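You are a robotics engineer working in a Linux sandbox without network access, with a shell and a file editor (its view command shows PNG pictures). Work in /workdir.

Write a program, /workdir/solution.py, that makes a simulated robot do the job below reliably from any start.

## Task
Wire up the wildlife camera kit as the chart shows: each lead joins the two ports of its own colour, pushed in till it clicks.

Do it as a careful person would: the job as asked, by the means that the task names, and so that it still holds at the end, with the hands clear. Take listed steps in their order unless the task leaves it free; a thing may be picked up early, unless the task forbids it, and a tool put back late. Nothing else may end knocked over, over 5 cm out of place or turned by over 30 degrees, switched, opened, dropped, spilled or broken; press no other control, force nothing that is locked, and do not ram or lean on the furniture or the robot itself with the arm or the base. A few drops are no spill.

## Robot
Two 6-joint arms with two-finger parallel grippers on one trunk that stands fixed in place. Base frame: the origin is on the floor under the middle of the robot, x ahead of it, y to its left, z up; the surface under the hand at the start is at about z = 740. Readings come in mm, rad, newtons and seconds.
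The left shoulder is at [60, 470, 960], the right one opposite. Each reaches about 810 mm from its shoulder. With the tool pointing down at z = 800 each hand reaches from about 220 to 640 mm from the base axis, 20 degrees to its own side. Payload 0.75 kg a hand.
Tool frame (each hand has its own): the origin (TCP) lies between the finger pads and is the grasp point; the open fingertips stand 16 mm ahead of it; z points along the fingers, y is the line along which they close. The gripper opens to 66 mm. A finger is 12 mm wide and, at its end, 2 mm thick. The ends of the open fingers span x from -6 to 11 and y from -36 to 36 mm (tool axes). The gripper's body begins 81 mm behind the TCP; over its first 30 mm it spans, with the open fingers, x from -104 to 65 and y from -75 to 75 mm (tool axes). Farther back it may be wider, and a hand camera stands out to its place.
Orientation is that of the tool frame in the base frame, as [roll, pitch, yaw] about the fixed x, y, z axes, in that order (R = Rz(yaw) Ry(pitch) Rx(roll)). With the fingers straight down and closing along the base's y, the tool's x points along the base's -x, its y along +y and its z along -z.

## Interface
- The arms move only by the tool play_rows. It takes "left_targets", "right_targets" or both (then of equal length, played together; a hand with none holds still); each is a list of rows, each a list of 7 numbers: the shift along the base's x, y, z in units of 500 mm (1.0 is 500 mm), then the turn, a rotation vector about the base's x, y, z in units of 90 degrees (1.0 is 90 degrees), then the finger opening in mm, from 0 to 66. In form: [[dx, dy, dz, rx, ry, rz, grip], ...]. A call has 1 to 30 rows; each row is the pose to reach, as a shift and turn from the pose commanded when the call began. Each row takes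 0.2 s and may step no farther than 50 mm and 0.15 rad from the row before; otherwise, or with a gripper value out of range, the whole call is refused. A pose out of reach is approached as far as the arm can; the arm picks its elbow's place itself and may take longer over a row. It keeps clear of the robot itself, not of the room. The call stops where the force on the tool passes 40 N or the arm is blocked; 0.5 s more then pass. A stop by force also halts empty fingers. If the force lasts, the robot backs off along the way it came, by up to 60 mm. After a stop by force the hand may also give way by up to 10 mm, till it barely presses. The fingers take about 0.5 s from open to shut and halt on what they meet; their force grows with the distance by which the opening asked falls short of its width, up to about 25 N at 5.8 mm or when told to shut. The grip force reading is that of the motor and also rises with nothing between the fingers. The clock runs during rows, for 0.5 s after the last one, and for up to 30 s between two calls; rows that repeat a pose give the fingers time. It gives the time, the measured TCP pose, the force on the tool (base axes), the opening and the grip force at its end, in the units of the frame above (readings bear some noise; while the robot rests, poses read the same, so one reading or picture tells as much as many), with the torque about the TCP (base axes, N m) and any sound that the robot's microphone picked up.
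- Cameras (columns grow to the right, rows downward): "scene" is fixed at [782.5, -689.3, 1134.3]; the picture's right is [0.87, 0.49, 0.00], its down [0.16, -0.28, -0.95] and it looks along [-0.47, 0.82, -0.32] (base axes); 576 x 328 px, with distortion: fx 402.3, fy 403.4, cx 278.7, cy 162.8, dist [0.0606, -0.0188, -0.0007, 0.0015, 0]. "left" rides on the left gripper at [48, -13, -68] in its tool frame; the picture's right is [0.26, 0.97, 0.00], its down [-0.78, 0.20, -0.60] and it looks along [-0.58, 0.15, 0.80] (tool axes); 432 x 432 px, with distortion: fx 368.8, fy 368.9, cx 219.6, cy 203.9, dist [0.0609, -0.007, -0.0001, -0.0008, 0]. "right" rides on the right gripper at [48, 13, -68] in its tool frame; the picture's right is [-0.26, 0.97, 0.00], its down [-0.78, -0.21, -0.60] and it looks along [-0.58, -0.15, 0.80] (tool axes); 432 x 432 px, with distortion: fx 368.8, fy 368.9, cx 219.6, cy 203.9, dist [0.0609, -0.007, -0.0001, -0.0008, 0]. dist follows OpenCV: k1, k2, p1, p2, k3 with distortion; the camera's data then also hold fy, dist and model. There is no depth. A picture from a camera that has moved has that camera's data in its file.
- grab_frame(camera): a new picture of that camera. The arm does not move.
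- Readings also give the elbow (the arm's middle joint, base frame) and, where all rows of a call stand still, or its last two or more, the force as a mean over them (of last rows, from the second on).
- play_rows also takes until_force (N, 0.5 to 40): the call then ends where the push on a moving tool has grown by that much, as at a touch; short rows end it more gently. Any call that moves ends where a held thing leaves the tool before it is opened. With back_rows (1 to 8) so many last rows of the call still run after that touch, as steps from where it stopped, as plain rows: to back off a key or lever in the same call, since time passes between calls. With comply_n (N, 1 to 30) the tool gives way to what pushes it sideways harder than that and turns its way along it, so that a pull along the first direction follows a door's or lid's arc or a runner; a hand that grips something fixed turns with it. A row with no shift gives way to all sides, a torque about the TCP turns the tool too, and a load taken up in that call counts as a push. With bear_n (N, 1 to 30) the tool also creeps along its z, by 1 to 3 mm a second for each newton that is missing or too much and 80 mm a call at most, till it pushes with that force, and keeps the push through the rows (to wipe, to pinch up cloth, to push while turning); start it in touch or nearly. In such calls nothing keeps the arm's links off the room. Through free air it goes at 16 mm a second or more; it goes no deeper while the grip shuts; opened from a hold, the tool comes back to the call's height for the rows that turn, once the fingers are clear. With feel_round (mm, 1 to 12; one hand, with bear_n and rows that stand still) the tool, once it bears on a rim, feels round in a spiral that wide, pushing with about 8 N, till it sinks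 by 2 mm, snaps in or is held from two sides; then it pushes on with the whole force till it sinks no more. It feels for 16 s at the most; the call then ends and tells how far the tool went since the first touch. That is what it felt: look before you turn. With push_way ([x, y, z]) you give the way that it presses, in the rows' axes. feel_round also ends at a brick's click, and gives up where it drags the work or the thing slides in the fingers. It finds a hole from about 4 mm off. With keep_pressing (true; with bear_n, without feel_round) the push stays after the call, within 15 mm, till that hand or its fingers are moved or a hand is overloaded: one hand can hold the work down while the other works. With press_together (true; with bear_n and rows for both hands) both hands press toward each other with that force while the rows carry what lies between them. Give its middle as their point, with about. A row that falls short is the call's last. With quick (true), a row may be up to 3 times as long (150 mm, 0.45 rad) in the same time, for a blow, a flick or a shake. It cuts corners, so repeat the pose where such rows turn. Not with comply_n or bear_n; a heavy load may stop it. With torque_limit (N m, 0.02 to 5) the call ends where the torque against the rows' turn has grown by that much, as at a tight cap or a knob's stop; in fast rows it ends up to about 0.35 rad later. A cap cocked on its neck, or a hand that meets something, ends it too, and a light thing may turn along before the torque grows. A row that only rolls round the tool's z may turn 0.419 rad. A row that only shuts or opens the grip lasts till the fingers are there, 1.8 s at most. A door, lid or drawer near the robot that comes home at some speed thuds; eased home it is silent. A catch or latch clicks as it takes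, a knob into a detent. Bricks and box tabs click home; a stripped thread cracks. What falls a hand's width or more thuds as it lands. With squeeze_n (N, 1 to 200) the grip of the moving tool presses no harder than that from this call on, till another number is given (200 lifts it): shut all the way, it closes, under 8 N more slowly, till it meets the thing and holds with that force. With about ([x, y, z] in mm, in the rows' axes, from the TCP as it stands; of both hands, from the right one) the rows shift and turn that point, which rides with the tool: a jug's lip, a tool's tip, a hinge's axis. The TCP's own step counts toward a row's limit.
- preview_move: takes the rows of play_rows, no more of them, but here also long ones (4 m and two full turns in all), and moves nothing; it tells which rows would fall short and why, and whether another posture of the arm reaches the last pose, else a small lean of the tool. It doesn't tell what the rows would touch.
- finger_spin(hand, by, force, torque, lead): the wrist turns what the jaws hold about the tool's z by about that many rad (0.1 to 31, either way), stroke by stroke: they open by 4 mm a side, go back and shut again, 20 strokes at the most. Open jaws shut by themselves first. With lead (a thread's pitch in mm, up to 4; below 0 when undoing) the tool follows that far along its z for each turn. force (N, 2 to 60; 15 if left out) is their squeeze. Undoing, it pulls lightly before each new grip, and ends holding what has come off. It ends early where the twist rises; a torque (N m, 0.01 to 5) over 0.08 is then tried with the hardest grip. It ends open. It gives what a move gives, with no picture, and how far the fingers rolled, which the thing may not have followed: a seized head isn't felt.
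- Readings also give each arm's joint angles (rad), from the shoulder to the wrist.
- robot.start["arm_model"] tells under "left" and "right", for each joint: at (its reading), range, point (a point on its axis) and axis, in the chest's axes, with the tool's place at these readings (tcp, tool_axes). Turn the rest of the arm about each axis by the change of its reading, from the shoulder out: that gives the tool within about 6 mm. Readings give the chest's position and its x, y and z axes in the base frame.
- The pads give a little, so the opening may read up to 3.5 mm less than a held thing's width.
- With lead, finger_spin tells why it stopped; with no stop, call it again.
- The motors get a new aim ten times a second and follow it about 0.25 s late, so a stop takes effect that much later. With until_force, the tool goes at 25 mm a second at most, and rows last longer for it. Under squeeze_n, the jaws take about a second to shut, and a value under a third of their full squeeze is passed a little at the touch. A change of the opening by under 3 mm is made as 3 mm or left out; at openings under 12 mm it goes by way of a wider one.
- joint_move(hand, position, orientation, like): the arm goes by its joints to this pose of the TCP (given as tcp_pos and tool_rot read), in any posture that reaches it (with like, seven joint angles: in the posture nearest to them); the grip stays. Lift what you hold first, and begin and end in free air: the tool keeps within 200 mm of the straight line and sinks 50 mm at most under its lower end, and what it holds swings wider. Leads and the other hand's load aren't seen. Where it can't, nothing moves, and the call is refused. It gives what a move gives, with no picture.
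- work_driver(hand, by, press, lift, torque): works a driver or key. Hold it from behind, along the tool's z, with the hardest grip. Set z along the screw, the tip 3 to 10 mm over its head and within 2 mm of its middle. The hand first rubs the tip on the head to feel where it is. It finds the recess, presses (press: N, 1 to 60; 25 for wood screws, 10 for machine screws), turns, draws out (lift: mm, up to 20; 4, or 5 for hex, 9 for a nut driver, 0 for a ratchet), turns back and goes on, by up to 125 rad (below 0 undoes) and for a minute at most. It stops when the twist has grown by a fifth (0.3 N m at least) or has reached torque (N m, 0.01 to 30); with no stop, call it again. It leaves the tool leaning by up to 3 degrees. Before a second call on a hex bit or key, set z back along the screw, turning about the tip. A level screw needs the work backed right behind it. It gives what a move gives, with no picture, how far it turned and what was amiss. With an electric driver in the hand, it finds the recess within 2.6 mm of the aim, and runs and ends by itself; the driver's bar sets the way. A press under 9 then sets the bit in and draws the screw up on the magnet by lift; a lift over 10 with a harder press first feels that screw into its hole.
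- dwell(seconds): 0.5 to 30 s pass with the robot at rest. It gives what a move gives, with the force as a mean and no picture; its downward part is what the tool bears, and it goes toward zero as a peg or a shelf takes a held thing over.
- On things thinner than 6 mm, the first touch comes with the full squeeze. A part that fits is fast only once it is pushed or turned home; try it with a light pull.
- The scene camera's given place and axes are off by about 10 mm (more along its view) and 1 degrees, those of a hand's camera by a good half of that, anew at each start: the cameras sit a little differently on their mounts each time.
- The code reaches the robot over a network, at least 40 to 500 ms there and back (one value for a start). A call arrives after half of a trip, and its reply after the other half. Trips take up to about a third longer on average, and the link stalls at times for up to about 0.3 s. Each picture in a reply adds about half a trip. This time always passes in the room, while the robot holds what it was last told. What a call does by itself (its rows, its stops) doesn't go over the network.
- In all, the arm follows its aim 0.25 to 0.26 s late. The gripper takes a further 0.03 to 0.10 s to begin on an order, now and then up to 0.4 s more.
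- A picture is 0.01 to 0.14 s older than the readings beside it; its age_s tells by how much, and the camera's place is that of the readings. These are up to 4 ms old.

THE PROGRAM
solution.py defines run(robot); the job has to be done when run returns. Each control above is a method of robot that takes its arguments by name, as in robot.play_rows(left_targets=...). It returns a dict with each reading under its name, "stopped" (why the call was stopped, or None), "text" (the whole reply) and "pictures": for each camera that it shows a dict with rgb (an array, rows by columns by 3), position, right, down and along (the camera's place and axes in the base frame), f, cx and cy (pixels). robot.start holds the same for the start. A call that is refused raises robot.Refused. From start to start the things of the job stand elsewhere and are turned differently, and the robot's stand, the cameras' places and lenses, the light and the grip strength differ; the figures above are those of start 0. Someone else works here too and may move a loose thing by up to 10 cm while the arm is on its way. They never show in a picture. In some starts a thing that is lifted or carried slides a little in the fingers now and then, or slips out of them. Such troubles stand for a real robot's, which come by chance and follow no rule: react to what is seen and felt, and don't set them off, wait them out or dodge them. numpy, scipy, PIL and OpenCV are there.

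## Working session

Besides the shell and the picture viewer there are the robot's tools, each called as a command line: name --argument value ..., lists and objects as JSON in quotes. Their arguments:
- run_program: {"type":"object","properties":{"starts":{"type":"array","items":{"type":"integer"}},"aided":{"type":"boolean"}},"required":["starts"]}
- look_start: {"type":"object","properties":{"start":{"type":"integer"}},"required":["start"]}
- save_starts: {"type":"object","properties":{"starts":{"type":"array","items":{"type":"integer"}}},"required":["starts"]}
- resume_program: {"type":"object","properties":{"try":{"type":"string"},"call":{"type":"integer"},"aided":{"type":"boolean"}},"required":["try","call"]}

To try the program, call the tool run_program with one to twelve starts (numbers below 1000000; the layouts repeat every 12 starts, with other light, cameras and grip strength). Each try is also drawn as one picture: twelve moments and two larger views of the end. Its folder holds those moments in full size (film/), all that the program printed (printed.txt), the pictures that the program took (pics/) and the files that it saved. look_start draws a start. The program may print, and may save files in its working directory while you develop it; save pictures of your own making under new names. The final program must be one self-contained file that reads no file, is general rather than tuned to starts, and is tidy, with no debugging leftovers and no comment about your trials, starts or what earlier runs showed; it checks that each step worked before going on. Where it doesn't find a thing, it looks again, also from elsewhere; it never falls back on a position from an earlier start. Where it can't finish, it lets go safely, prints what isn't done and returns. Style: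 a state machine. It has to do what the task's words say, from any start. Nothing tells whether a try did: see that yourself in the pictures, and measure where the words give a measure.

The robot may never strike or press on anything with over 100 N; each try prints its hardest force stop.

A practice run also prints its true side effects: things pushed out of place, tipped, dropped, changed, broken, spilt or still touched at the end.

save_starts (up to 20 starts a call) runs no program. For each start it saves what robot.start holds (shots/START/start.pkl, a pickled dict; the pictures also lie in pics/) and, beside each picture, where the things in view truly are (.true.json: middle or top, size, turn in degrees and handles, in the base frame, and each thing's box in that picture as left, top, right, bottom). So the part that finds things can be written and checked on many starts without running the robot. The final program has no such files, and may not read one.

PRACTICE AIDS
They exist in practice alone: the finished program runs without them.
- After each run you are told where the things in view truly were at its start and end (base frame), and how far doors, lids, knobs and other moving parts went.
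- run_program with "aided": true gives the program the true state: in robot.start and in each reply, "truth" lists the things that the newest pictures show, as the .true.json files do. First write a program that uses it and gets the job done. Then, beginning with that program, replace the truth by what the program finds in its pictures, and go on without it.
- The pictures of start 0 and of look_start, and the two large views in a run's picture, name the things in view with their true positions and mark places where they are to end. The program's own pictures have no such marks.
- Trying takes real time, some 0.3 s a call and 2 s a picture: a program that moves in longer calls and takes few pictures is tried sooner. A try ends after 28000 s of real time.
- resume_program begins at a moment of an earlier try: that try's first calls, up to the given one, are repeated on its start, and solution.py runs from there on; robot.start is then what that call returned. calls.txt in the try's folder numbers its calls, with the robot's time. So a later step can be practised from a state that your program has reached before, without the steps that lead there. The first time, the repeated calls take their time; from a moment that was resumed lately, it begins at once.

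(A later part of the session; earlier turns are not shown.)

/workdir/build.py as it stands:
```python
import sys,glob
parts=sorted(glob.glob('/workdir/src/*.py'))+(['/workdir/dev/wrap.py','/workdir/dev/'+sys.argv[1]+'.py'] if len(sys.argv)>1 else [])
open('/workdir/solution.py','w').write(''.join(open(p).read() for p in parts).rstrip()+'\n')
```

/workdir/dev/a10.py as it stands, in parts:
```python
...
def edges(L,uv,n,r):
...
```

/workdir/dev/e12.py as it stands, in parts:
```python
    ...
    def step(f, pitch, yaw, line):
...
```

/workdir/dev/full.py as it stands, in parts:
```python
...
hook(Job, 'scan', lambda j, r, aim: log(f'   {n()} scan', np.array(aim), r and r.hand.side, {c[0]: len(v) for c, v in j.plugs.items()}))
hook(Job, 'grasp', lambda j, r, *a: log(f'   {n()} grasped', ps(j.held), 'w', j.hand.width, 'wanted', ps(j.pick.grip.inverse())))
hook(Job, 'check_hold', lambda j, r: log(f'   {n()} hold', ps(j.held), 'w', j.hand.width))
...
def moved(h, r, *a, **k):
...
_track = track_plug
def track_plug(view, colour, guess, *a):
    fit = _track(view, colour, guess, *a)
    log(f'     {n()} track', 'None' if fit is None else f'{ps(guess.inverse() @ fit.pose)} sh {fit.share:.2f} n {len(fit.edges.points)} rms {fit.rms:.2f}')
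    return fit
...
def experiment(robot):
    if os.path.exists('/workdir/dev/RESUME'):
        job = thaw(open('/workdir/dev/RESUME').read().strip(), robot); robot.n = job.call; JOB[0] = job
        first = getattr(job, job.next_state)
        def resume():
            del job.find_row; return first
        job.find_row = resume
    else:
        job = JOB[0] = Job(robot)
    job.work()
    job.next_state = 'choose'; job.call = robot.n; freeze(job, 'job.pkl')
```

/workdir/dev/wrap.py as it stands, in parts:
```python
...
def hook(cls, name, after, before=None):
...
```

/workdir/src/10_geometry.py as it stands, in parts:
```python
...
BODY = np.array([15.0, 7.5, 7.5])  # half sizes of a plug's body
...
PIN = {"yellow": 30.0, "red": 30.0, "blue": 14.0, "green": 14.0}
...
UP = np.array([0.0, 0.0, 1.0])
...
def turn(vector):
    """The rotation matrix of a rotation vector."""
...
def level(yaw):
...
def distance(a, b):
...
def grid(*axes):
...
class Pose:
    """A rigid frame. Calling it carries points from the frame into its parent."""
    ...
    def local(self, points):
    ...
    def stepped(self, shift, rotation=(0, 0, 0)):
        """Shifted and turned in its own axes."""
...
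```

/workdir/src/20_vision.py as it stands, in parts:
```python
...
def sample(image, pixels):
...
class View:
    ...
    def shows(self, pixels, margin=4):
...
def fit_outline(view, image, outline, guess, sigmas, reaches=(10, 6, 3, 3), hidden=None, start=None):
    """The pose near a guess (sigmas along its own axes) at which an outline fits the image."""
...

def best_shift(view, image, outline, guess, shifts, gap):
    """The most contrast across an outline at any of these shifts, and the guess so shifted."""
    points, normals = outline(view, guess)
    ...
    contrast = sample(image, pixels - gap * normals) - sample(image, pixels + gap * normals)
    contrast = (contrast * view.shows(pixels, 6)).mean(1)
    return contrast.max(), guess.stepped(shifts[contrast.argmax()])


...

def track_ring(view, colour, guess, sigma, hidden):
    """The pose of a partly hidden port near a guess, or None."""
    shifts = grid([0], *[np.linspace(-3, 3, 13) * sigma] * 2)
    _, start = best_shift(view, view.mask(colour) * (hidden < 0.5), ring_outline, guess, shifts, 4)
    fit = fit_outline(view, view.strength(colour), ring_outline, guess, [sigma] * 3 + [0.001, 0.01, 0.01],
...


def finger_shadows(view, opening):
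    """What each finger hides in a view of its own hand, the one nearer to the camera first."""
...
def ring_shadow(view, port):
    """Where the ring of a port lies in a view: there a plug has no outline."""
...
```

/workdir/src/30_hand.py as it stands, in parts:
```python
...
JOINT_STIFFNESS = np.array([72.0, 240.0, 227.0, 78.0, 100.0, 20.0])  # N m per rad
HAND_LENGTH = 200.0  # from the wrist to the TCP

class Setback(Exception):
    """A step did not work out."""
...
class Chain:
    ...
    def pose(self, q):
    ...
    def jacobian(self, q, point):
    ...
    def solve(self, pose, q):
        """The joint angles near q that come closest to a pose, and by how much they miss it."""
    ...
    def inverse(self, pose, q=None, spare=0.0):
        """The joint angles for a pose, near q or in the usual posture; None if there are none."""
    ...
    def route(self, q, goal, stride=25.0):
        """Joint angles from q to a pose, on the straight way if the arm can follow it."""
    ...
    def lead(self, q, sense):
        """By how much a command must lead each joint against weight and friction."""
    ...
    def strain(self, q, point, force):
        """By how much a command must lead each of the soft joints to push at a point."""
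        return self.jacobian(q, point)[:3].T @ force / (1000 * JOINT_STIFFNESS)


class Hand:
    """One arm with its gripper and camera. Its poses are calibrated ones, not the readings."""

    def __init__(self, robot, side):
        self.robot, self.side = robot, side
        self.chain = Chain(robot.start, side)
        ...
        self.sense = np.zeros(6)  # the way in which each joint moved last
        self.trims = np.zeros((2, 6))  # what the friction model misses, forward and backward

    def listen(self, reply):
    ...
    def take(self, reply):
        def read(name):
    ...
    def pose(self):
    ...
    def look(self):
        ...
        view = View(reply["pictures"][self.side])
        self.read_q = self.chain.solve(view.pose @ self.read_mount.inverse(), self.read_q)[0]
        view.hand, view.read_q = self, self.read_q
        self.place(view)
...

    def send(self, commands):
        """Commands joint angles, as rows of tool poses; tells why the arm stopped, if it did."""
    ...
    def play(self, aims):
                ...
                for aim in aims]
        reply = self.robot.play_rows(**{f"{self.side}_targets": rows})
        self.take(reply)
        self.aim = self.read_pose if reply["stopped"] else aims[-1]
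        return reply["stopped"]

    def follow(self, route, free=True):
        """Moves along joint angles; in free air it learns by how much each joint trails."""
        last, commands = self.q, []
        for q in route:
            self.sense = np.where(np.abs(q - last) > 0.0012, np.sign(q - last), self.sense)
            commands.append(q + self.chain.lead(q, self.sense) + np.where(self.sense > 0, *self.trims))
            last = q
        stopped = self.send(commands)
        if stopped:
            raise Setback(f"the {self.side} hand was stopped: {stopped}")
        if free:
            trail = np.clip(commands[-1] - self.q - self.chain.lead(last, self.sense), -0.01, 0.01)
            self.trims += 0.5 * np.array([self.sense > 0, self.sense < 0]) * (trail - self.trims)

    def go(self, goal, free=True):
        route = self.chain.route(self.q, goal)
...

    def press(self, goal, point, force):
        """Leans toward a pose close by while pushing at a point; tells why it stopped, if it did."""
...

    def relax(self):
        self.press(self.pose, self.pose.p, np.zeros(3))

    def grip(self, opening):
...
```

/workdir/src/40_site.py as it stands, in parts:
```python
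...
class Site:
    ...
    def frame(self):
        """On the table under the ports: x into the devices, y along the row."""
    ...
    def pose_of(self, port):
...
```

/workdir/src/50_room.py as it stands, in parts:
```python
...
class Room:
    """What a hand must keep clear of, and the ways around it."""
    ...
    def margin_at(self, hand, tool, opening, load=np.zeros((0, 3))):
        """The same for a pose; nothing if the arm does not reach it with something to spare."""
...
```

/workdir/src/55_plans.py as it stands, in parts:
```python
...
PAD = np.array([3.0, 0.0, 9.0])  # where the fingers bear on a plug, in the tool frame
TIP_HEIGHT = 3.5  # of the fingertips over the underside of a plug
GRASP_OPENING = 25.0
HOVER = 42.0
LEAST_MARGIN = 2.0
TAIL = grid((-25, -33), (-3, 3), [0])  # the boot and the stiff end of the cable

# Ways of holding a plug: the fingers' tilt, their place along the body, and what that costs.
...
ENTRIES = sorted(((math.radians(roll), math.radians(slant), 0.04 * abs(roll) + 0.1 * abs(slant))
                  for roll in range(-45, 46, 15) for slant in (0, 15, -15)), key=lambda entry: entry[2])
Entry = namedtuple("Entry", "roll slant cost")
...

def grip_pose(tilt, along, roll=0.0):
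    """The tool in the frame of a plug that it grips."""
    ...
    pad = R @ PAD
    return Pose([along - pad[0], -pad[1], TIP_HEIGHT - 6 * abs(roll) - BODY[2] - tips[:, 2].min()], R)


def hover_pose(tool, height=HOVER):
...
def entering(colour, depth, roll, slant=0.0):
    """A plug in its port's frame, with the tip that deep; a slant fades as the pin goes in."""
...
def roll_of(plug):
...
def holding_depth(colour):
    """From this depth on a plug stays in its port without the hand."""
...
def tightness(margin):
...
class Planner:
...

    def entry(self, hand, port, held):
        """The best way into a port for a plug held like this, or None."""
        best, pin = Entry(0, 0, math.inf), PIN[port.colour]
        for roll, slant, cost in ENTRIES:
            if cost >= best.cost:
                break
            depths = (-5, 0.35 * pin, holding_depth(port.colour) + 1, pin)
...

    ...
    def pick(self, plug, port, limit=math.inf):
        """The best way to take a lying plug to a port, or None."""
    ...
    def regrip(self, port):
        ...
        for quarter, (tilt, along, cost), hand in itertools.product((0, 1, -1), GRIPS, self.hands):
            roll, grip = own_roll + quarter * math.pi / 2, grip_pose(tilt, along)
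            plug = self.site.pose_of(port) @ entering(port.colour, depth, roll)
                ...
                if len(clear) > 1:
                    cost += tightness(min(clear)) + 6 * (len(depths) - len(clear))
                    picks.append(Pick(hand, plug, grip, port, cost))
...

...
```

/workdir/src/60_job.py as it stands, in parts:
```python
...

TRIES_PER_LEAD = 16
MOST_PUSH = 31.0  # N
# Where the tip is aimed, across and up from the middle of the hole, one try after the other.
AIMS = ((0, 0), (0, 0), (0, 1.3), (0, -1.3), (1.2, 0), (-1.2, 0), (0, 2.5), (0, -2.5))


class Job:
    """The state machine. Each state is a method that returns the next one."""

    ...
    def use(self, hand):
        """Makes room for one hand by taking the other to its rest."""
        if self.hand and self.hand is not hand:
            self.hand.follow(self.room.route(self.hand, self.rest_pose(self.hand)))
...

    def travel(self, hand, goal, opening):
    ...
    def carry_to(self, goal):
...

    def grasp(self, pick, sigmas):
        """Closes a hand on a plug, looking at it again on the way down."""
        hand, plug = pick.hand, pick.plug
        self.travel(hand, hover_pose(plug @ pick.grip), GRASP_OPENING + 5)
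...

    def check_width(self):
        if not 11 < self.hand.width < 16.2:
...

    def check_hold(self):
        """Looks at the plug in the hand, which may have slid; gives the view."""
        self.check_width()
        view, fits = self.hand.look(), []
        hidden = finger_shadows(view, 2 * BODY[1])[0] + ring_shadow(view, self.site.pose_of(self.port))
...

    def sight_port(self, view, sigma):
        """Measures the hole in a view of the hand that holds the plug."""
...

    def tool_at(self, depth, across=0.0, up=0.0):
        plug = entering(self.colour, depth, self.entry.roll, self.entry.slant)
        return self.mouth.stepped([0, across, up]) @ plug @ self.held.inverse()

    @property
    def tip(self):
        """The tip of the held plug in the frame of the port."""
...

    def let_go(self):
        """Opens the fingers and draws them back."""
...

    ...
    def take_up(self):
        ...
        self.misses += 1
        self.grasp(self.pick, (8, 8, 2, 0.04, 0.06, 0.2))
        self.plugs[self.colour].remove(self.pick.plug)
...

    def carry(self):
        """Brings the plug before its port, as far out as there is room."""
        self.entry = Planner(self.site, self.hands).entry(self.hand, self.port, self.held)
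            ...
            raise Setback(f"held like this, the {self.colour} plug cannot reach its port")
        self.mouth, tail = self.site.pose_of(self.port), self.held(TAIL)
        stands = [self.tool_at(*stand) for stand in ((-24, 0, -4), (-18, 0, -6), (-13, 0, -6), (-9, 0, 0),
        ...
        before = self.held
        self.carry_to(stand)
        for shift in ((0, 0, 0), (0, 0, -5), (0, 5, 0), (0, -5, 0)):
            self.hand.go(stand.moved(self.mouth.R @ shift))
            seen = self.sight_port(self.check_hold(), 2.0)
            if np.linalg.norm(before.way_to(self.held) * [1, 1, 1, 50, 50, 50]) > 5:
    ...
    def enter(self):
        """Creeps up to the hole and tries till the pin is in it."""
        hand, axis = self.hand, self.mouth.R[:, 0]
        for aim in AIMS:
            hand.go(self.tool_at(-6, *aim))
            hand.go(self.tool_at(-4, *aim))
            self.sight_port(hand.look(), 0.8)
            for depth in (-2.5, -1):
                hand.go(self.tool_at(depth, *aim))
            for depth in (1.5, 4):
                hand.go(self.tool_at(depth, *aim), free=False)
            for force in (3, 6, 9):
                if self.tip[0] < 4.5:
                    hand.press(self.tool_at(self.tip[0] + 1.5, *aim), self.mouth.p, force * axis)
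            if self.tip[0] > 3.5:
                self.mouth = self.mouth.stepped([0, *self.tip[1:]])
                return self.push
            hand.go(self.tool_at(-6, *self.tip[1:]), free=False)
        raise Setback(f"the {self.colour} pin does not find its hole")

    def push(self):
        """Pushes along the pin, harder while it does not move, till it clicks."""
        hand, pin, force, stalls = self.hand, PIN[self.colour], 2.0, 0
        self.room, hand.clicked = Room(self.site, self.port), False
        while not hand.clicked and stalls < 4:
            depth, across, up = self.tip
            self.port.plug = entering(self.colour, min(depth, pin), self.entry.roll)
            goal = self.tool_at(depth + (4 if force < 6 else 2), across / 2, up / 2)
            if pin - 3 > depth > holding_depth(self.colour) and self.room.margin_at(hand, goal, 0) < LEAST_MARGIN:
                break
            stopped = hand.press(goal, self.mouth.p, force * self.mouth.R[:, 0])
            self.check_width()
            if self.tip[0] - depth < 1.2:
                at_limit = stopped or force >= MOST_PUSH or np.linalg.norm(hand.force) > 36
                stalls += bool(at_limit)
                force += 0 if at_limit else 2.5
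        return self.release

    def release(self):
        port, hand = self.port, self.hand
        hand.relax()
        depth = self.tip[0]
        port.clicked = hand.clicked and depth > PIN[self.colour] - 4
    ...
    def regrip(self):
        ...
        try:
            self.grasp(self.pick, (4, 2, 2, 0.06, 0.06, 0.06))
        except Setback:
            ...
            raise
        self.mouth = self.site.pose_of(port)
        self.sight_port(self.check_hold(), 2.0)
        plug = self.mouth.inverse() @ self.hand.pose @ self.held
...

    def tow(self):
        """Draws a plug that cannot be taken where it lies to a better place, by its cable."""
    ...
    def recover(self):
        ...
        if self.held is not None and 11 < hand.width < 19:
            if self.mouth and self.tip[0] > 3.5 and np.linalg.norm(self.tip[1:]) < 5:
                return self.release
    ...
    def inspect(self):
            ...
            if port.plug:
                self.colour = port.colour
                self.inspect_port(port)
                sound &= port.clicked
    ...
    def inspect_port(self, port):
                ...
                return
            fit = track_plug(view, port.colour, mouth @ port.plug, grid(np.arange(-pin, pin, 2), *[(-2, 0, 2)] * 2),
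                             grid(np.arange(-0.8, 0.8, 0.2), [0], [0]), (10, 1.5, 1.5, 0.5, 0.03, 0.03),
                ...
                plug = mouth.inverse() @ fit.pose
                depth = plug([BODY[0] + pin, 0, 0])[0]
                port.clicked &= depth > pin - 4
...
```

```bash
cd /workdir
cat > dev/ed.py <<'EOF'
class Ed:
    def __init__(s,name):
        import glob; s.p=(glob.glob('/workdir/src/'+name+'*') or ['/workdir/dev/'+name])[0]; s.s=open(s.p).read()
    def rep(s,a,b):
        assert s.s.count(a)==1,(s.s.count(a),a); s.s=s.s.replace(a,b); return s
    def span(s,a,z,b):
        assert s.s.count(a)==1,(s.s.count(a),a); i=s.s.index(a); j=s.s.index(z,i+1) if z else len(s.s); s.s=s.s[:i]+b+s.s[j:]; return s
    def __enter__(s): return s
    def __exit__(s,t,*a):
        if t is None: open(s.p,'w').write(s.s)
EOF
python3 - <<'EOF'
import sys; sys.path.insert(0,'/workdir/dev')
from ed import Ed
with Ed('30') as e:
    e.rep("HAND_LENGTH = 200.0","MOST_LAG = 0.125  # of the first joint behind its command; with more the arm counts as blocked\nSIDE_PUSH = 0.35  # the share of a push that may go sideways to relieve that joint\nHAND_LENGTH = 200.0")
    e.rep('''        return self.jacobian(q, point)[:3].T @ force / (1000 * JOINT_STIFFNESS)
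''','''        return self.jacobian(q, point)[:3].T @ force / (1000 * JOINT_STIFFNESS)

    def most_push(self, point, way):
        """The hardest level push that the first joint allows at a point."""
        arm = (point - self.points[0]) * [1, 1, 0]
        lever = abs(np.cross(arm, way)[2]) - SIDE_PUSH * abs(arm @ way)
        return 1000 * JOINT_STIFFNESS[0] * MOST_LAG / max(lever, 1)
''')
    e.rep("        self.trims = np.zeros((2, 6))  # what the friction model misses, forward and backward\n",
          "        self.trim = np.zeros(6)  # the lead that the joints need beyond the model's\n        self.in_step = False  # whether the commanded pose is known exactly\n")
    e.rep("        self.read_q = self.chain.solve(view.pose @ self.read_mount.inverse(), self.read_q)[0]\n","")
    e.rep('''        self.take(reply)
        self.aim = self.read_pose if reply["stopped"] else aims[-1]
        return reply["stopped"]
''','''        return self.note_move(self.robot.play_rows(**{f"{self.side}_targets": rows}), aims[-1])

    def note_move(self, reply, aim):
        self.take(reply)
        self.aim = aim
        if reply["stopped"]:
            # The robot then holds the pose that it has got to, against the weight of the arm.
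            self.aim = self.chain.pose(self.read_q + 0.8 * self.chain.lead(self.q, 0))
            self.in_step = False
        return reply["stopped"]
''').rep('''        reply = self.robot.play_rows(**{f"{self.side}_targets": rows})\n''','')
    e.span("        last, commands = self.q, []","    def go(self",'''        last, commands = self.q, []
        self.trim *= math.exp(-np.abs(route[-1] - last).max() / 0.3)
        for q in route:
            self.sense = np.where(np.abs(q - last) > 0.0012, np.sign(q - last), self.sense)
            commands.append(q + self.chain.lead(q, self.sense) + self.trim)
            last = q
        stopped = self.send(commands)
        if stopped:
            raise Setback(f"the {self.side} hand was stopped: {stopped}")
        if free:
            self.trim = np.clip(self.trim + 0.55 * np.clip(last - self.q, -0.015, 0.015), -0.03, 0.03)

''')
    e.span("    def press(self","    def relax",'''    def settle(self, goal, tolerance):
        """Goes to a pose in free air, and again while it comes to rest off it."""
        for _ in range(4):
            self.go(goal)
            if distance(self.pose.p, goal.p) < tolerance:
                break

    def press(self, goal, point, force):
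        """Leans toward a pose close by while pushing at a point; tells why it stopped, if it did."""
        now, q = self.q, self.chain.solve(goal, self.q)[0]
        self.sense = np.clip((q - now) / 0.002, -1, 1)
        lag = q - now + self.chain.lead(q, self.sense) + self.trim + self.chain.strain(q, point, force)
        if abs(lag[0]) > MOST_LAG:
            aside = self.chain.strain(q, point, SIDE_PUSH * np.cross(UP, force))
            lag -= aside * np.clip((lag[0] - math.copysign(MOST_LAG, lag[0])) / aside[0], -1, 1)
            lag[0] = np.clip(lag[0], -MOST_LAG, MOST_LAG)
        return self.send([now + lag])

''')
    e.rep('''        self.take(reply)
        self.aim = self.read_pose if reply["stopped"] else aim
''','''        self.in_step = True
        self.trim = np.zeros(6)
        self.note_move(reply, aim)
''')
with Ed('20') as e:
    e.span("def track_plug(","def track_ring",'''def track_plug(view, colour, guess, hidden, *searches):
    """The fit of a plug near a guess, or None.

    Each search holds the shifts and turns to try and the sigmas of the guess. A later, looser
    one counts only if it fits clearly better.
    """
    mask, strength, scale, best = view.mask(colour), view.strength(colour), view.scale(guess.p), None
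    for shifts, turns, sigmas in searches:
        if best and best.share > 0.85:
            break
        _, start = max((best_shift(view, mask, plug_outline, guess.stepped([0, 0, 0], rotation), shifts,
                                   1.5 * scale, hidden) for rotation in turns), key=lambda pair: pair[0])
        fit = fit_outline(view, strength, plug_outline, guess, sigmas,
                          (max(3, 2.5 * scale), max(3, 1.5 * scale), 3, 3), hidden, start)
        if fit and len(fit.edges.points) >= 10 and fit.share > (best.share + 0.12 if best else 0.55):
            best = fit
    return best


''')
    e.rep("def best_shift(view, image, outline, guess, shifts, gap):","def best_shift(view, image, outline, guess, shifts, gap, hidden=None):")
    e.rep("    contrast = (contrast * view.shows(pixels, 6)).mean(1)\n","    visible = view.shows(pixels, 6) & (True if hidden is None else sample(hidden, pixels) < 0.5)\n    contrast = (contrast * visible).mean(1)\n")
    e.rep("best_shift(view, view.mask(colour) * (hidden < 0.5), ring_outline, guess, shifts, 4)","best_shift(view, view.mask(colour), ring_outline, guess, shifts, 4, hidden)")
with Ed('55') as e:
    e.rep("def grip_pose(tilt, along, roll=0.0):","def grip_pose(tilt, along, roll=0.0, height=TIP_HEIGHT):")
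    e.rep("-pad[1], TIP_HEIGHT - 6","-pad[1], height - 6")
    e.rep("TIP_HEIGHT = 3.5 ","TIP_HEIGHT = 3.0 ")
    e.rep('''        best, pin = Entry(0, 0, math.inf), PIN[port.colour]
        for roll, slant, cost in ENTRIES:
''','''        best, pin = Entry(0, 0, math.inf), PIN[port.colour]
        for roll, slant, cost in ENTRIES:
            cost += self.weakness(hand, port) / 3
''')
    e.rep("    def entry(self, hand",'''    def weakness(self, hand, port):
        """By how much a hand falls short of the hardest push that a port may need."""
        return max(0.0, MOST_PUSH - hand.chain.most_push(port.p, self.site.frame.R[:, 0]))

    def entry(self, hand''')
    e.rep("LEAST_MARGIN = 2.0\n","LEAST_MARGIN = 2.0\nMOST_PUSH = 30.0  # N\n")
    e.rep("roll, grip = own_roll + quarter * math.pi / 2, grip_pose(tilt, along)","roll, grip = own_roll + quarter * math.pi / 2, grip_pose(tilt, along, height=0.0)")
    e.rep("cost += tightness(min(clear)) + 6 * (len(depths) - len(clear))","cost += tightness(min(clear)) + 6 * (len(depths) - len(clear)) + self.weakness(hand, port)")
with Ed('60') as e:
    e.rep("MOST_PUSH = 31.0  # N\n","")
    e.rep("(0, 2.5), (0, -2.5))\n","(0, 2.5), (0, -2.5))\n# How the plug is rocked, in pitch and yaw, while its pin is stuck.\nROCKS = np.radians(((2, 0), (-2, 0), (0, 1.5), (0, -1.5), (4, 0), (-4, 0), (2, 1.5), (-2, -1.5),\n                    (-2, 1.5), (2, -1.5), (6.5, 0), (-6.5, 0)))\n")
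    e.rep("if self.hand and self.hand is not hand:","if self.hand and not (self.hand is hand and hand.in_step):")
    e.rep('"""Makes room for one hand by taking the other to its rest."""','"""Takes the other hand to its rest, and this one too if a stop has put it out of step."""')
    e.span("    def grasp(self","    def check_width",'''    def grasp(self, pick, sight):
        """Closes a hand on a plug, which it sights again on the way down."""
        hand, plug, wanted = pick.hand, pick.plug, pick.grip.inverse()
        self.travel(hand, hover_pose(plug @ pick.grip), GRASP_OPENING + 5)
        for height in (HOVER, 16, 0, 0, 0):
            tool = hover_pose(plug @ pick.grip, height)
            if height == 16:
                hand.settle(tool, 1.5)
            elif height == 0:
                if hand.pose.local(tool.p)[2] > 9:
                    hand.go(hover_pose(tool, 6))
                hand.go(tool, free=False)
            plug = sight(hand.look(), plug, 21 if height == HOVER else 5)
            if plug is None:
                raise Setback(f"the {self.colour} plug is not where it was seen")
            hand.opening = GRASP_OPENING
            if self.room.margin_at(hand, plug @ pick.grip, hand.opening) < 0:
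                raise Setback(f"there is no room to grasp the {self.colour} plug")
            held = hand.pose.inverse() @ plug
            error = np.abs(plug.R.T @ (plug(pick.grip.p) - hand.pose.p))
            if (error < (3.5, 2.5, 2)).all():
                break
        if (error > (6, 4.5, 4.5)).any():
            raise Setback(f"the fingers did not get round the {self.colour} plug")
        hand.grip(0)
        # The pads centre the body and set it square between them.
        self.held = Pose(held.p * [1, 0, 1], turn([0, math.atan2(-held.R[2, 0], held.R[0, 0]), 0]))
        self.check_width()

    def sight_lying(self, view, plug, reach):
        """The pose of a plug that lies flat on the table, or else on something, near a guess."""
        steps = np.linspace(-reach, reach, 15)
        shifts, turns = grid(steps, steps, [0]), grid([0], [0], steps[::2] / 50)
        flat = Pose(plug.p, level(math.atan2(plug.R[1, 0], plug.R[0, 0])))
        fit = track_plug(view, self.colour, flat, sum(finger_shadows(view, view.hand.width)),
                         (shifts, turns, (8, 8, 2, 0.01, 0.01, 0.2)), (shifts, turns, (8, 8, 4, 0.2, 0.2, 0.2)))
        return fit and fit.pose

    def sight_plugged(self, view, plug, reach):
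        """The pose of a plug that is in the port at work, near a guess."""
        mouth, sideways = self.site.pose_of(self.port), (-2, 0, 2)
        plug = mouth.stepped([mouth.local(plug.p)[0], 0, 0], [roll_of(mouth.inverse() @ plug), 0, 0])
        shifts, turns = grid(np.linspace(-reach, reach, 21), sideways, sideways), grid(np.arange(-3, 4) / 4, [0], [0])
        fit = track_plug(view, self.colour, plug, sum(finger_shadows(view, view.hand.width), ring_shadow(view, mouth)),
                         (shifts, turns, (8, 1.5, 1.5, 0.3, 0.003, 0.003)))
        return fit and fit.pose

''').rep("hand, plug, wanted = pick.hand, pick.plug, pick.grip.inverse()","hand, plug = pick.hand, pick.plug")
    e.span("        view, fits = self.hand.look(), []","    def sight_port",'''        view, steps = self.hand.look(), np.linspace(-12, 12, 13)
        hidden = finger_shadows(view, 2 * BODY[1])[0] + ring_shadow(view, self.site.pose_of(self.port))
        fit = track_plug(view, self.colour, view.tool @ self.held, hidden,
                         (np.zeros((1, 3)), np.zeros((1, 3)), (0.7, 0.3, 0.7, 0.01, 0.008, 0.008)),
                         (grid(steps, [0], steps), grid([0], steps / 24, [0]), (6, 0.3, 4, 0.01, 0.2, 0.008)))
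        if fit:
            self.held = view.tool.inverse() @ fit.pose
        return view

''')
    e.rep('''    def tool_at(self, depth, across=0.0, up=0.0):
        plug = entering(self.colour, depth, self.entry.roll, self.entry.slant)
        return self.mouth.stepped([0, across, up]) @ plug @ self.held.inverse()
''','''    def tool_at(self, depth, across=0.0, up=0.0, rock=(0, 0)):
        plug = entering(self.colour, depth, self.entry.roll, self.entry.slant)
        pivot = max(0, depth - 4)
        mouth = self.mouth.stepped([pivot, across, up], [0, *rock]).stepped([-pivot, 0, 0])
        return mouth @ plug @ self.held.inverse()
''')
    e.rep("self.grasp(self.pick, (8, 8, 2, 0.04, 0.06, 0.2))","self.grasp(self.pick, self.sight_lying)")
    e.rep("self.grasp(self.pick, (4, 2, 2, 0.06, 0.06, 0.06))","self.grasp(self.pick, self.sight_plugged)")
    e.span("        hand, axis = self.hand, self.mouth.R[:, 0]","    def release",'''        hand, axis = self.hand, self.mouth.R[:, 0]
        for aim in AIMS:
            hand.go(self.tool_at(-7, *aim))
            hand.settle(self.tool_at(-4.5, *aim), 1.2)
            self.sight_port(hand.look(), 0.8)
            for depth in (-3, -1.5):
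                hand.go(self.tool_at(depth, *aim))
            for depth in (1, 3.5):
                hand.go(self.tool_at(depth, *aim), free=False)
            for force in (1, 2.5, 4, 6, 8):
                if self.tip[0] > SURELY_IN or distance(self.tip[1:], aim) > 3.5:
                    break
                hand.press(self.tool_at(self.tip[0] + 2, *aim), self.mouth.p, force * axis)
            self.check_width()
            if self.tip[0] > SURELY_IN:
                self.mouth = self.mouth.stepped([0, *self.tip[1:]])
                return self.push
            hand.go(self.tool_at(-6, *self.tip[1:]), free=False)
            if aim in AIMS[1::3]:
                hand.go(self.stand())
                self.sight_port(self.check_hold(), 1.5)
        raise Setback(f"the {self.colour} pin does not find its hole")

    def push(self):
        """Pushes along the pin till it clicks: rocking where it jams, and harder where it is tight."""
        hand, pin, force, stalls = self.hand, PIN[self.colour], 2.0, 0
        rock, rocks = np.zeros(2), list(ROCKS)
        self.room, hand.clicked = Room(self.site, self.port), False
        while not hand.clicked and stalls < 4 and self.tip[0] < pin + 4:
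            depth, across, up = self.tip
            self.port.plug = entering(self.colour, min(depth, pin), self.entry.roll)
            goal = self.tool_at(depth + (4 if force < 6 else 2), across / 2, up / 2, rock)
            if pin - 3 > depth > holding_depth(self.colour) and self.room.margin_at(hand, goal, 0) < LEAST_MARGIN:
                break
            stopped = hand.press(goal, self.mouth.p, force * self.mouth.R[:, 0])
            self.check_width()
            if self.tip[0] - depth > 1.0:
                continue
            if force > 6 and rocks and depth < holding_depth(self.colour):
                rock = rocks.pop(0)
                force += 0.5
            elif stopped or force >= MOST_PUSH or np.linalg.norm(hand.force) > 37:
                rock, stalls = ROCKS[stalls] / 2, stalls + 1
            else:
                force = min(force + 2.5, MOST_PUSH)
        return self.release

''')
    e.rep("TRIES_PER_LEAD = 16\n","TRIES_PER_LEAD = 16\nSURELY_IN = 6.0  # a tip that reads deeper than this is in the hole, not against the face\n")
    e.span("        self.mouth, tail = self.site.pose_of","        self.carry_to(stand)",'''        self.mouth = self.site.pose_of(self.port)
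        before, stand = self.held, self.stand()
''')
    e.rep('''"""Brings the plug before its port, as far out as there is room."""''','''"""Brings the plug before its port and measures both."""''')
    e.rep("            self.hand.go(stand.moved(self.mouth.R @ shift))\n","            self.hand.settle(stand.moved(self.mouth.R @ shift), 2.5)\n")
    e.rep("    def let_go(self):",'''    def stand(self):
        """A pose before the port, as far out as there is room, in which the plug leaves the ring in sight."""
        stands = (self.tool_at(*stand) for stand in ((-24, 0, -4), (-18, 0, -6), (-13, 0, -6), (-9, 0, 0),
                                                     (-9, -8, 0), (-9, 8, 0), (-6, 0, 0)))
        return max(stands, key=lambda tool: min(10, self.room.margin_at(self.hand, tool, 0, self.held(TAIL))))

    def let_go(self):''')
    e.span("        self.mouth = self.site.pose_of(port)\n","    def tow(self",'''        # The plug is in line with its port, so the port's axis is where the hand has the plug.
        mouth = self.site.pose_of(port)
        plug = mouth.inverse() @ self.hand.pose @ self.held
        self.mouth, self.entry = mouth.stepped([0, *plug.p[1:]]), Entry(roll_of(plug), 0.0, 0.0)
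        return self.push

''')
    e.rep("self.tip[0] > 3.5 and np.linalg.norm(self.tip[1:]) < 5","self.tip[0] > SURELY_IN and np.linalg.norm(self.tip[1:]) < 5")
    e.span("            fit = track_plug(view, port.colour, mouth @ port.plug","                depth = plug(",'''            seen = self.sight_plugged(view, mouth @ port.plug, pin)
            if seen:
                plug = mouth.inverse() @ seen
''')
    e.rep("                self.colour = port.colour\n","                self.colour, self.port = port.colour, port\n")
with Ed('full.py') as e:
    e.rep("hook(Job, 'grasp', lambda j, r, *a:","hook(Job, 'grasp', lambda j, r, *a:")
EOF
python3 build.py full && python3 -c "import solution"
```

```text
(no output)
```

run_program --starts '[5,0]' --aided true

```text
start 5: the program ran to its end; ended at 1011 s after 811 calls; force stops 35, the hardest at 41 N; side effects: none; picture: runs/024_start5/film.png
truly, at the start (base frame, mm): blue lead middle [260.0, -36.0, 744.0]; blue plug middle [260.0, 121.0, 747.0], turned -93.0 degrees; blue plug middle [260.0, -193.0, 747.0], turned -90.0 degrees; yellow lead middle [305.0, 30.0, 743.0]; yellow plug middle [269.0, 242.0, 747.0], turned -87.0 degrees; yellow plug middle [340.0, -182.0, 747.0], turned -80.0 degrees; red lead middle [377.0, -50.0, 744.0]; red plug middle [377.0, 115.0, 747.0], turned -89.0 degrees; red plug middle [377.0, -215.0, 747.0], turned -94.0 degrees; green lead middle [429.0, -28.0, 743.0]; green plug middle [415.0, 178.0, 747.0], turned -93.0 degrees; green plug middle [443.0, -235.0, 747.0], turned -90.0 degrees
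truly, at the end (base frame, mm): blue lead middle [388.0, -149.0, 768.0]; blue plug middle [466.0, -73.0, 776.0], turned -39.0 degrees; blue plug middle [467.0, -230.0, 776.0], turned -90.0 degrees; yellow lead middle [372.0, 132.0, 757.0]; yellow plug middle [474.0, 250.0, 776.0], turned 22.0 degrees; yellow plug middle [475.0, 19.0, 776.0], turned 101.0 degrees; red lead middle [423.0, 13.0, 770.0]; red plug middle [475.0, 125.0, 776.0], turned -91.0 degrees; red plug middle [475.0, -27.0, 776.0], turned 18.0 degrees; green lead middle [420.0, -191.0, 770.0]; green plug middle [466.0, -119.0, 776.0], turned -49.0 degrees; green plug middle [466.0, -354.0, 776.0], turned 90.0 degrees
Setback in regrip: there is no room to grasp the blue plug
Not done: the blue lead is not plugged in at both ends.
calls 811 sim 1011 real 1032 s cpu 45

start 0: the program ran to its end; ended at 4733 s after 1109 calls; force stops 2, the hardest at 52 N; side effects: none; picture: runs/024_start0/film.png
truly, at the start (base frame, mm): blue lead middle [337.0, -89.0, 744.0]; blue plug middle [224.0, 20.0, 747.0], turned -47.0 degrees; blue plug middle [450.0, -197.0, 747.0], turned -44.0 degrees; yellow lead middle [371.0, -44.0, 743.0]; yellow plug middle [228.0, 116.0, 747.0], turned -55.0 degrees; yellow plug middle [515.0, -204.0, 747.0], turned -48.0 degrees; red lead middle [365.0, 113.0, 744.0]; red plug middle [258.0, 239.0, 747.0], turned -53.0 degrees; red plug middle [474.0, -10.0, 747.0], turned -56.0 degrees; green lead middle [497.0, 3.0, 743.0]; green plug middle [363.0, 161.0, 747.0], turned -58.0 degrees; green plug middle [638.0, -149.0, 747.0], turned -50.0 degrees; wiring chart middle [641.0, 300.0, 873.0], turned -34.0 degrees
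truly, at the end (base frame, mm): blue lead middle [451.0, -44.0, 766.0]; blue plug middle [452.0, 66.0, 776.0], turned -7.0 degrees; blue plug middle [564.0, -45.0, 776.0], turned 19.0 degrees; yellow lead middle [190.0, 146.0, 764.0]; yellow plug middle [222.0, 180.0, 747.0], turned -46.0 degrees; yellow plug middle [229.0, 300.0, 776.0], turned -45.0 degrees; red lead middle [356.0, 123.0, 754.0]; red plug middle [426.0, 104.0, 776.0], turned 109.0 degrees; red plug middle [318.0, 212.0, 776.0], turned 137.0 degrees; green lead middle [499.0, 4.0, 743.0]; green plug middle [364.0, 162.0, 747.0], turned -68.0 degrees; green plug middle [638.0, -149.0, 747.0], turned -44.0 degrees
Setback in tow: no hand can get at the green lead
Setback in tow: no hand can get at the green lead
Setback in tow: no hand can get at the green lead
Setback in tow: no hand can get at the green lead
Setback in tow: no hand can get at the green lead
Setback in tow: no hand can get at the green lead
Setback in tow: no hand can get at the green lead
Setback in tow: no hand can get at the green lead
Setback in tow: the left hand was stopped: stopped in row 7 (left hand): the force on the tool passed its limit at 47 N (the readings are from after the stop); the commanded pose is now the measured one
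Setback in tow: the left hand was stopped: stopped in row 7 (left hand): the force on the tool passed its limit at 52 N (the readings are from after the stop); the commanded pose is now the measured one
Setback in carry: the yellow port is not in sight
Setback in tow: the fingers missed the yellow cable
Setback in tow: the fingers missed the yellow cable
Setback in tow: the fingers missed the yellow cable
Setback in tow: the fingers missed the yellow cable
Setback in tow: the fingers missed the yellow cable
Setback in tow: the fingers missed the yellow cable
Setback in tow: no hand can get at the green lead
Setback in tow: no hand can get at the green lead
Setback in tow: no hand can get at the green lead
Setback in tow: no hand can get at the green lead
Setback in tow: no hand can get at the green lead
Setback in tow: no hand can get at the green lead
Setback in tow: no hand can get at the green lead
Setback in tow: no hand can get at the green lead
Setback in tow: the fingers missed the yellow cable
Setback in tow: the fingers missed the yellow cable
Setback in tow: the fingers missed the yellow cable
Setback in tow: the fingers missed the yellow cable
Setback in tow: the fingers missed the yellow cable
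Setback in tow: the fingers missed the yellow cable
Setback in tow: the fingers missed the yellow cable
Setback in tow: the fingers missed the yellow cable
Not done: the yellow lead is not plugged in at both ends.
Not done: the green lead is not plugged in at both ends.
calls 1109 sim 4733 real 7814 s cpu 2847
```

```bash
cd /workdir
dev/lg.sh 024_start5 48 900 'scan|track|take_up|free_hand|recover|carry|release |enter|ff 0|hold|sight|choose' | awk '{ if ($2=="tip" && $0 !~ /ff/ ) next; print }' | cut -c1-120 | sed -n 1,150p
```

```text
 plugs {'yellow': ['[268.4 232.3 748.9]h100', '[339.3 -174 747.6]h-81'], 'red': ['[375.3 104.5 747.8]h90', '[377.5 -206.
 pick green right [443 -234.4 748.6]h-86 grip [-9.9 -2.6 14.7]r[5.6 148.7 20.9] port [479.8 -356 775.9] cost 3.4
 58 grasped [-0.5 -0 18.3]r[0 -150.2 0] w 15.4 wanted [-1.1 -1.6 17.8]r[-5.6 -148.7 -20.9]
 entry [-15 0] 0.6
 71 tip [2.9 0.6 0.1] F [-0.4 0.7 -4.9] w 14.1 ff 1
 72 tip [4 0.2 0.2] F [-6.3 -1.7 2.9] w 14.1 ff 2
 73 tip [5.2 0.4 0] F [-9.3 -1.9 2.6] w 14.1 ff 4
 74 tip [8.2 0.1 0.2] F [-8.9 -1.2 2.5] w 14.1 ff 6
[74 105s] push green right
 75 tip [9.1 0.1 -0.5] F [-12.1 -3.1 5.9] w 14.1 ff 2
 76 tip [10.2 0.1 -0.6] F [-15.7 -3.7 6.9] w 14.1 ff 4
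 77 tip [10.6 0.1 -0.9] F [-15.9 -3.9 6.7] w 14.1 ff 4
 78 tip [10.6 0.1 -0.7] F [-14.4 -2.1 5.1] w 14.1 ff 7
 79 tip [11.6 0 -0.8] F [-11.4 0.9 0.4] w 14.1 ff 10
 !![80 play_rows] heard: snap
 80 tip [13.9 -0.1 -0.1] F [-15.1 -0.3 -0.3] ff 12
 84 released [-15 0 0]r[-15 0 0] True
 pick green right [399.1 -12.4 747.6]h80 grip [-8.3 -0 13.5]r[0 160 0] port [479.2 -119.6 776] cost 0.3
 94 grasped [-3.3 -0 14.1]r[0 -159.8 0] wanted [-3.2 0 15.5]r[0 -160 0]
 entry [0 0] 0.0
 107 tip [4.9 -0.2 0.1] F [-7.8 -7.5 4.5] ff 1
 108 tip [6.9 -0.1 0.1] F [-10.3 -7.7 2.2] ff 2
[108 145s] push green right
 109 tip [8.8 0.1 -0.1] F [-13.9 -10.7 4.7] ff 2
 110 tip [9.2 -0.1 -0.2] F [-15.9 -11.3 7] ff 2
 111 tip [10 0.1 -0.5] F [-15.6 -7.9 7.7] ff 4
 112 tip [10.2 0.1 -0.3] F [-8.6 2 -0.6] ff 7
 113 tip [10.3 0 -0.4] F [-13.9 -3.5 -0.4] ff 10
 114 tip [11.9 -0.2 -0.4] F [-9.5 2.6 -2] ff 12
 115 tip [12.1 -0.2 -0.4] F [-19.1 -7.7 2.5] ff 12
 !![116 play_rows] heard: snap
 116 tip [14.1 -0.3 -0.4] F [-19.8 -6.3 -1] ff 15
 120 released [-15 0 0]r[0 0 0] True
 pick red right [377.5 -206.8 747.1]h-90 grip [-8.3 -0 13.5]r[0 160 0] port [478.8 -27.4 776.2] cost 0.3
 128 grasped [-3.2 -0 16.3]r[0 -160.3 0] wanted [-3.2 0 15.5]r[0 -160 0]
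 entry [0 0] 0.0
 143 tip [3 -0.3 0.3] F [-4.9 -6.9 0.1] ff 1
 144 tip [6.2 -0.4 0] F [-6.9 -6.6 0.1] ff 2
[144 196s] push red right
 145 tip [9.5 0 -0.1] F [-6.7 -7.6 1.2] ff 2
 146 tip [11.2 -0.1 -0.2] F [-8.9 -9.5 0.8] ff 2
 147 tip [13.4 0.1 -0.3] F [-11.3 -10.1 1.4] ff 2
 148 tip [15.5 0.2 -0.2] F [-10.4 -11 2.2] ff 2
 149 tip [17.6 0.1 -0.2] F [-12 -11.1 3.2] ff 2
 150 tip [18 0.2 -0.4] F [-13.5 -13.9 5.2] ff 2
 151 tip [18.2 0 -0.6] F [-12 -8.5 0.4] ff 4
 152 tip [18.4 -0 -0.5] F [1 9.1 -4.7] ff 7
 153 tip [19.4 -0 -0.2] F [-0.7 11.3 -3.4] ff 10
 154 tip [20.4 -0.1 -0.6] F [-18.8 -10.6 0.9] ff 10
 155 tip [20.7 -0.2 -0.9] F [-22.9 -13.9 2.2] ff 12
 156 tip [20.8 -0.3 -0.9] F [-13 0.9 -3.3] ff 15
 157 tip [20.8 -0.4 -0.8] F [-14.1 4.6 -5.9] ff 17
 158 tip [20.9 -0.4 -0.9] F [-20 1.6 -4.8] ff 20
 159 tip [22.1 -0.5 -0.9] F [-16.7 4.2 -6.4] ff 22
 160 tip [23.3 -0.4 -0.4] F [-28.2 -11.5 -1.1] ff 22
 161 tip [24.7 -0.5 -0.4] F [-26.6 -9.5 -2.5] ff 22
 162 tip [28.5 -0.6 -0.4] F [-29.2 -12 -2.1] ff 22
 !![163 play_rows] heard: snap
 163 tip [31.1 -0.4 -0.8] F [-29.7 -14.5 -3.1] ff 22
 167 released [-15 0 0]r[0 0 0] True
 pick red left [374.9 54.7 747.7]h82 grip [-8.3 1.3 14.2]r[-2 159.6 -11.2] port [478.5 125.8 776.1] cost 1.1
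 179 grasped [-3.1 -0 15]r[0 -160.3 0] wanted [-2.9 0.7 16.2]r[2 -159.6 11.2]
 entry [0 0] 0.0
 195 tip [4.6 0.2 0.4] F [-3.4 1 0.6] ff 1
 196 tip [7.5 0.5 0.1] F [-5.1 1.5 1.1] ff 2
[196 259s] push red left
 197 tip [11 -0.4 -0.1] F [-8.5 4.2 2.2] ff 2
 198 tip [12.4 -0.2 -0.2] F [-9.9 4.4 4.5] ff 2
 199 tip [12.9 -0.1 -0.4] F [-12.6 6.3 5.2] ff 2
 200 tip [15.2 -0.1 -0.4] F [-11.6 4.7 5.2] ff 4
 201 tip [17.7 0 -0.5] F [-12.2 7.7 4.1] ff 4
 202 tip [18.3 0 -0.6] F [-16.5 7.1 5.8] ff 4
 203 tip [18.5 0.2 -0.6] F [-2.1 -6.5 -1.3] ff 7
 204 tip [18.8 0.3 -0.8] F [-14.6 4.2 4.1] ff 10
 205 tip [19.7 0.4 -0.8] F [-19.6 4.2 1.3] ff 12
 206 tip [20.2 0.5 -0.9] F [-23.9 7.3 2.2] ff 15
 207 tip [20.4 0.9 -0.8] F [-23.3 4.3 0.4] ff 17
 208 tip [21 0.9 -0.9] F [-30.7 8.2 -0.1] ff 20
 209 tip [21.5 1.1 -0.9] F [-26.8 4.1 0.7] ff 22
 210 tip [23.4 1 -0.7] F [-29.6 5.9 -1.4] ff 24
 211 tip [26.7 0.9 -0.5] F [-27.3 5.5 -1.9] ff 24
 !![212 play_rows] heard: snap
 212 tip [30.3 1.3 -0.5] F [-25.6 4.4 -3.7] ff 24
 216 released [-15 0 0]r[0 0 0] True
 pick yellow left [268.8 231.3 747.7]h101 grip [-8.3 -0 13.5]r[0 160 0] port [478.5 251.5 775.8] cost 0.3
 224 grasped [-4.5 -0 15.8]r[0 -160 0] wanted [-3.2 0 15.5]r[0 -160 0]
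 entry [0 0] 0.0
 237 tip [4.3 0.4 0.8] F [-1.2 -0.2 -0.5] ff 1
 238 tip [8.7 0.4 0.5] F [-5.2 4.2 1.5] ff 2
[238 310s] push yellow left
 239 tip [11.2 -0.3 -0.3] F [-8.4 3.3 3.3] ff 2
 240 tip [13.2 -0 -0.2] F [-9.1 4.7 3.3] ff 2
 241 tip [14.6 -0 -0.4] F [-9.7 3.9 3.5] ff 2
 242 tip [16.9 0.1 -0.1] F [-9.3 5.3 3.4] ff 2
 243 tip [18.1 0.3 -0.6] F [-13.5 6.5 6.3] ff 2
 244 tip [18.8 0.2 -0.7] F [-15 6.5 6.7] ff 2
 245 tip [19.8 -0 -1.1] F [-17.2 6.4 7.5] ff 4
 246 tip [20 0.1 -1] F [-11.2 0.4 3.5] ff 7
 247 tip [20.4 0.2 -0.9] F [-11.7 0.3 0.6] ff 10
 248 tip [21 0.2 -1.2] F [-17.6 4.7 1.4] ff 12
 249 tip [23.4 0.3 -0.8] F [-18.9 4.4 0.3] ff 15
 250 tip [25.2 0.6 -0.9] F [-21 5.4 1.2] ff 15
 251 tip [27.2 0.3 -0.8] F [-21.3 4.3 0.9] ff 15
 !![252 play_rows] heard: snap
 252 tip [29.6 0.5 -0.6] F [-20.3 5.4 -0.8] ff 15
 256 released [-15 0 0]r[0 0 0] True
 pick yellow left [327.3 -83.5 748.2]h-86 grip [-8.3 -0 13.5]r[0 160 0] port [478.9 19.1 776] cost 0.5
 266 grasped [-4.2 0 14.7]r[0 -160.1 0] wanted [-3.2 0 15.5]r[0 -160 0]
 entry [0 0] 0.2
 282 tip [0.9 0.6 -2] F [-6.4 7.4 2.2] ff 1
 283 tip [4.1 0.7 0.1] F [-5.6 7.7 1.4] ff 2
 284 tip [8.1 0.6 0] F [-6.8 6.3 0.8] ff 4
[284 362s] push yellow left
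 285 tip [11.1 -0.2 -0.1] F [-8.3 8.9 3.4] ff 2
 286 tip [12.6 -0.2 -0.3] F [-9.6 10.4 2.5] ff 2
 287 tip [15.1 -0.2 -0.1] F [-9.3 10.1 3.1] ff 2
 288 tip [17.1 -0.2 -0.2] F [-6.4 4.6 3.5] ff 2
 289 tip [18.2 -0.3 -0.4] F [-10.3 10.2 4.9] ff 2
 290 tip [18.2 -0.2 -0.5] F [-11.2 10.8 2.9] ff 2
 291 tip [19.1 -0.2 -0.6] F [-11.1 8.9 3.5] ff 4
 292 tip [19.6 -0.1 -0.5] F [-5.8 -3.3 -1.3] ff 7
 293 tip [20.2 0.3 -0.7] F [-10.2 0.1 0.6] ff 10
 294 tip [23.7 0.5 -0.9] F [-16 5.9 1.3] ff 12
 295 tip [27.2 0.6 -0.6] F [-17.1 8.5 0.4] ff 12
 !![296 play_rows] heard: snap
 296 tip [30.4 0.5 -0.7] F [-13.5 1 2.5] ff 12
 300 released [-15 0 0]r[0 0 0] True
 pick blue right [260 -193.2 747.4]h-91 grip [-8.3 -0 13.5]r[0 160 0] port [479.2 -230.8 776.1] cost 0.6
 310 grasped [-2.9 -0 16.1]r[0 -160.4 0] wanted [-3.2 0 15.5]r[0 -160 0]
 entry [0 0] 0.0
 325 tip [5.3 -0 0] F [-7.3 -5.1 2] ff 1
 326 tip [6.7 -0 -0.2] F [-7.9 -4.5 1] ff 2
[326 420s] push blue right
 327 tip [10 -0.2 -0.1] F [-9.5 -3.2 4.2] ff 2
 328 tip [11.5 -0.2 -0.3] F [-14.5 -7.7 7.8] ff 2
 !![329 play_rows] heard: snap
 329 tip [14.5 -0 -0.4] F [-15 -7.6 8.2] ff 2
 333 released [-15 0 0]r[0 0 0] True
 pick blue right [278 -17.6 747.9]h110 grip [-8.3 -0 13.5]r[0 160 0] port [479 -73.3 776.1] cost 0.3
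 343 grasped [-3 0 16.5]r[0 -160.2 0] wanted [-3.2 0 15.5]r[0 -160 0]
 entry [0 0] 0.0
 358 tip [2.3 -0.2 0.1] F [-4.7 -5.1 1] ff 1
 359 tip [3.6 0.1 -0] F [-8.8 -6.4 2.2] ff 2
 360 tip [4.8 -0 -0.1] F [-9.3 -7.4 0.8] ff 4
 361 tip [7.1 0 0.1] F [-8.4 -5.6 0.6] ff 6
[361 466s] push blue right
 362 tip [8 -0 -0.1] F [-10.7 -8.6 3.6] ff 2
 363 tip [9.3 -0 -0.2] F [-15 -10 4.7] ff 4
 364 tip [9.7 -0 -0.3] F [-15.2 -10.4 5.1] ff 4
 365 tip [10 -0 -0.6] F [-9.9 -0.4 2.8] ff 7
```

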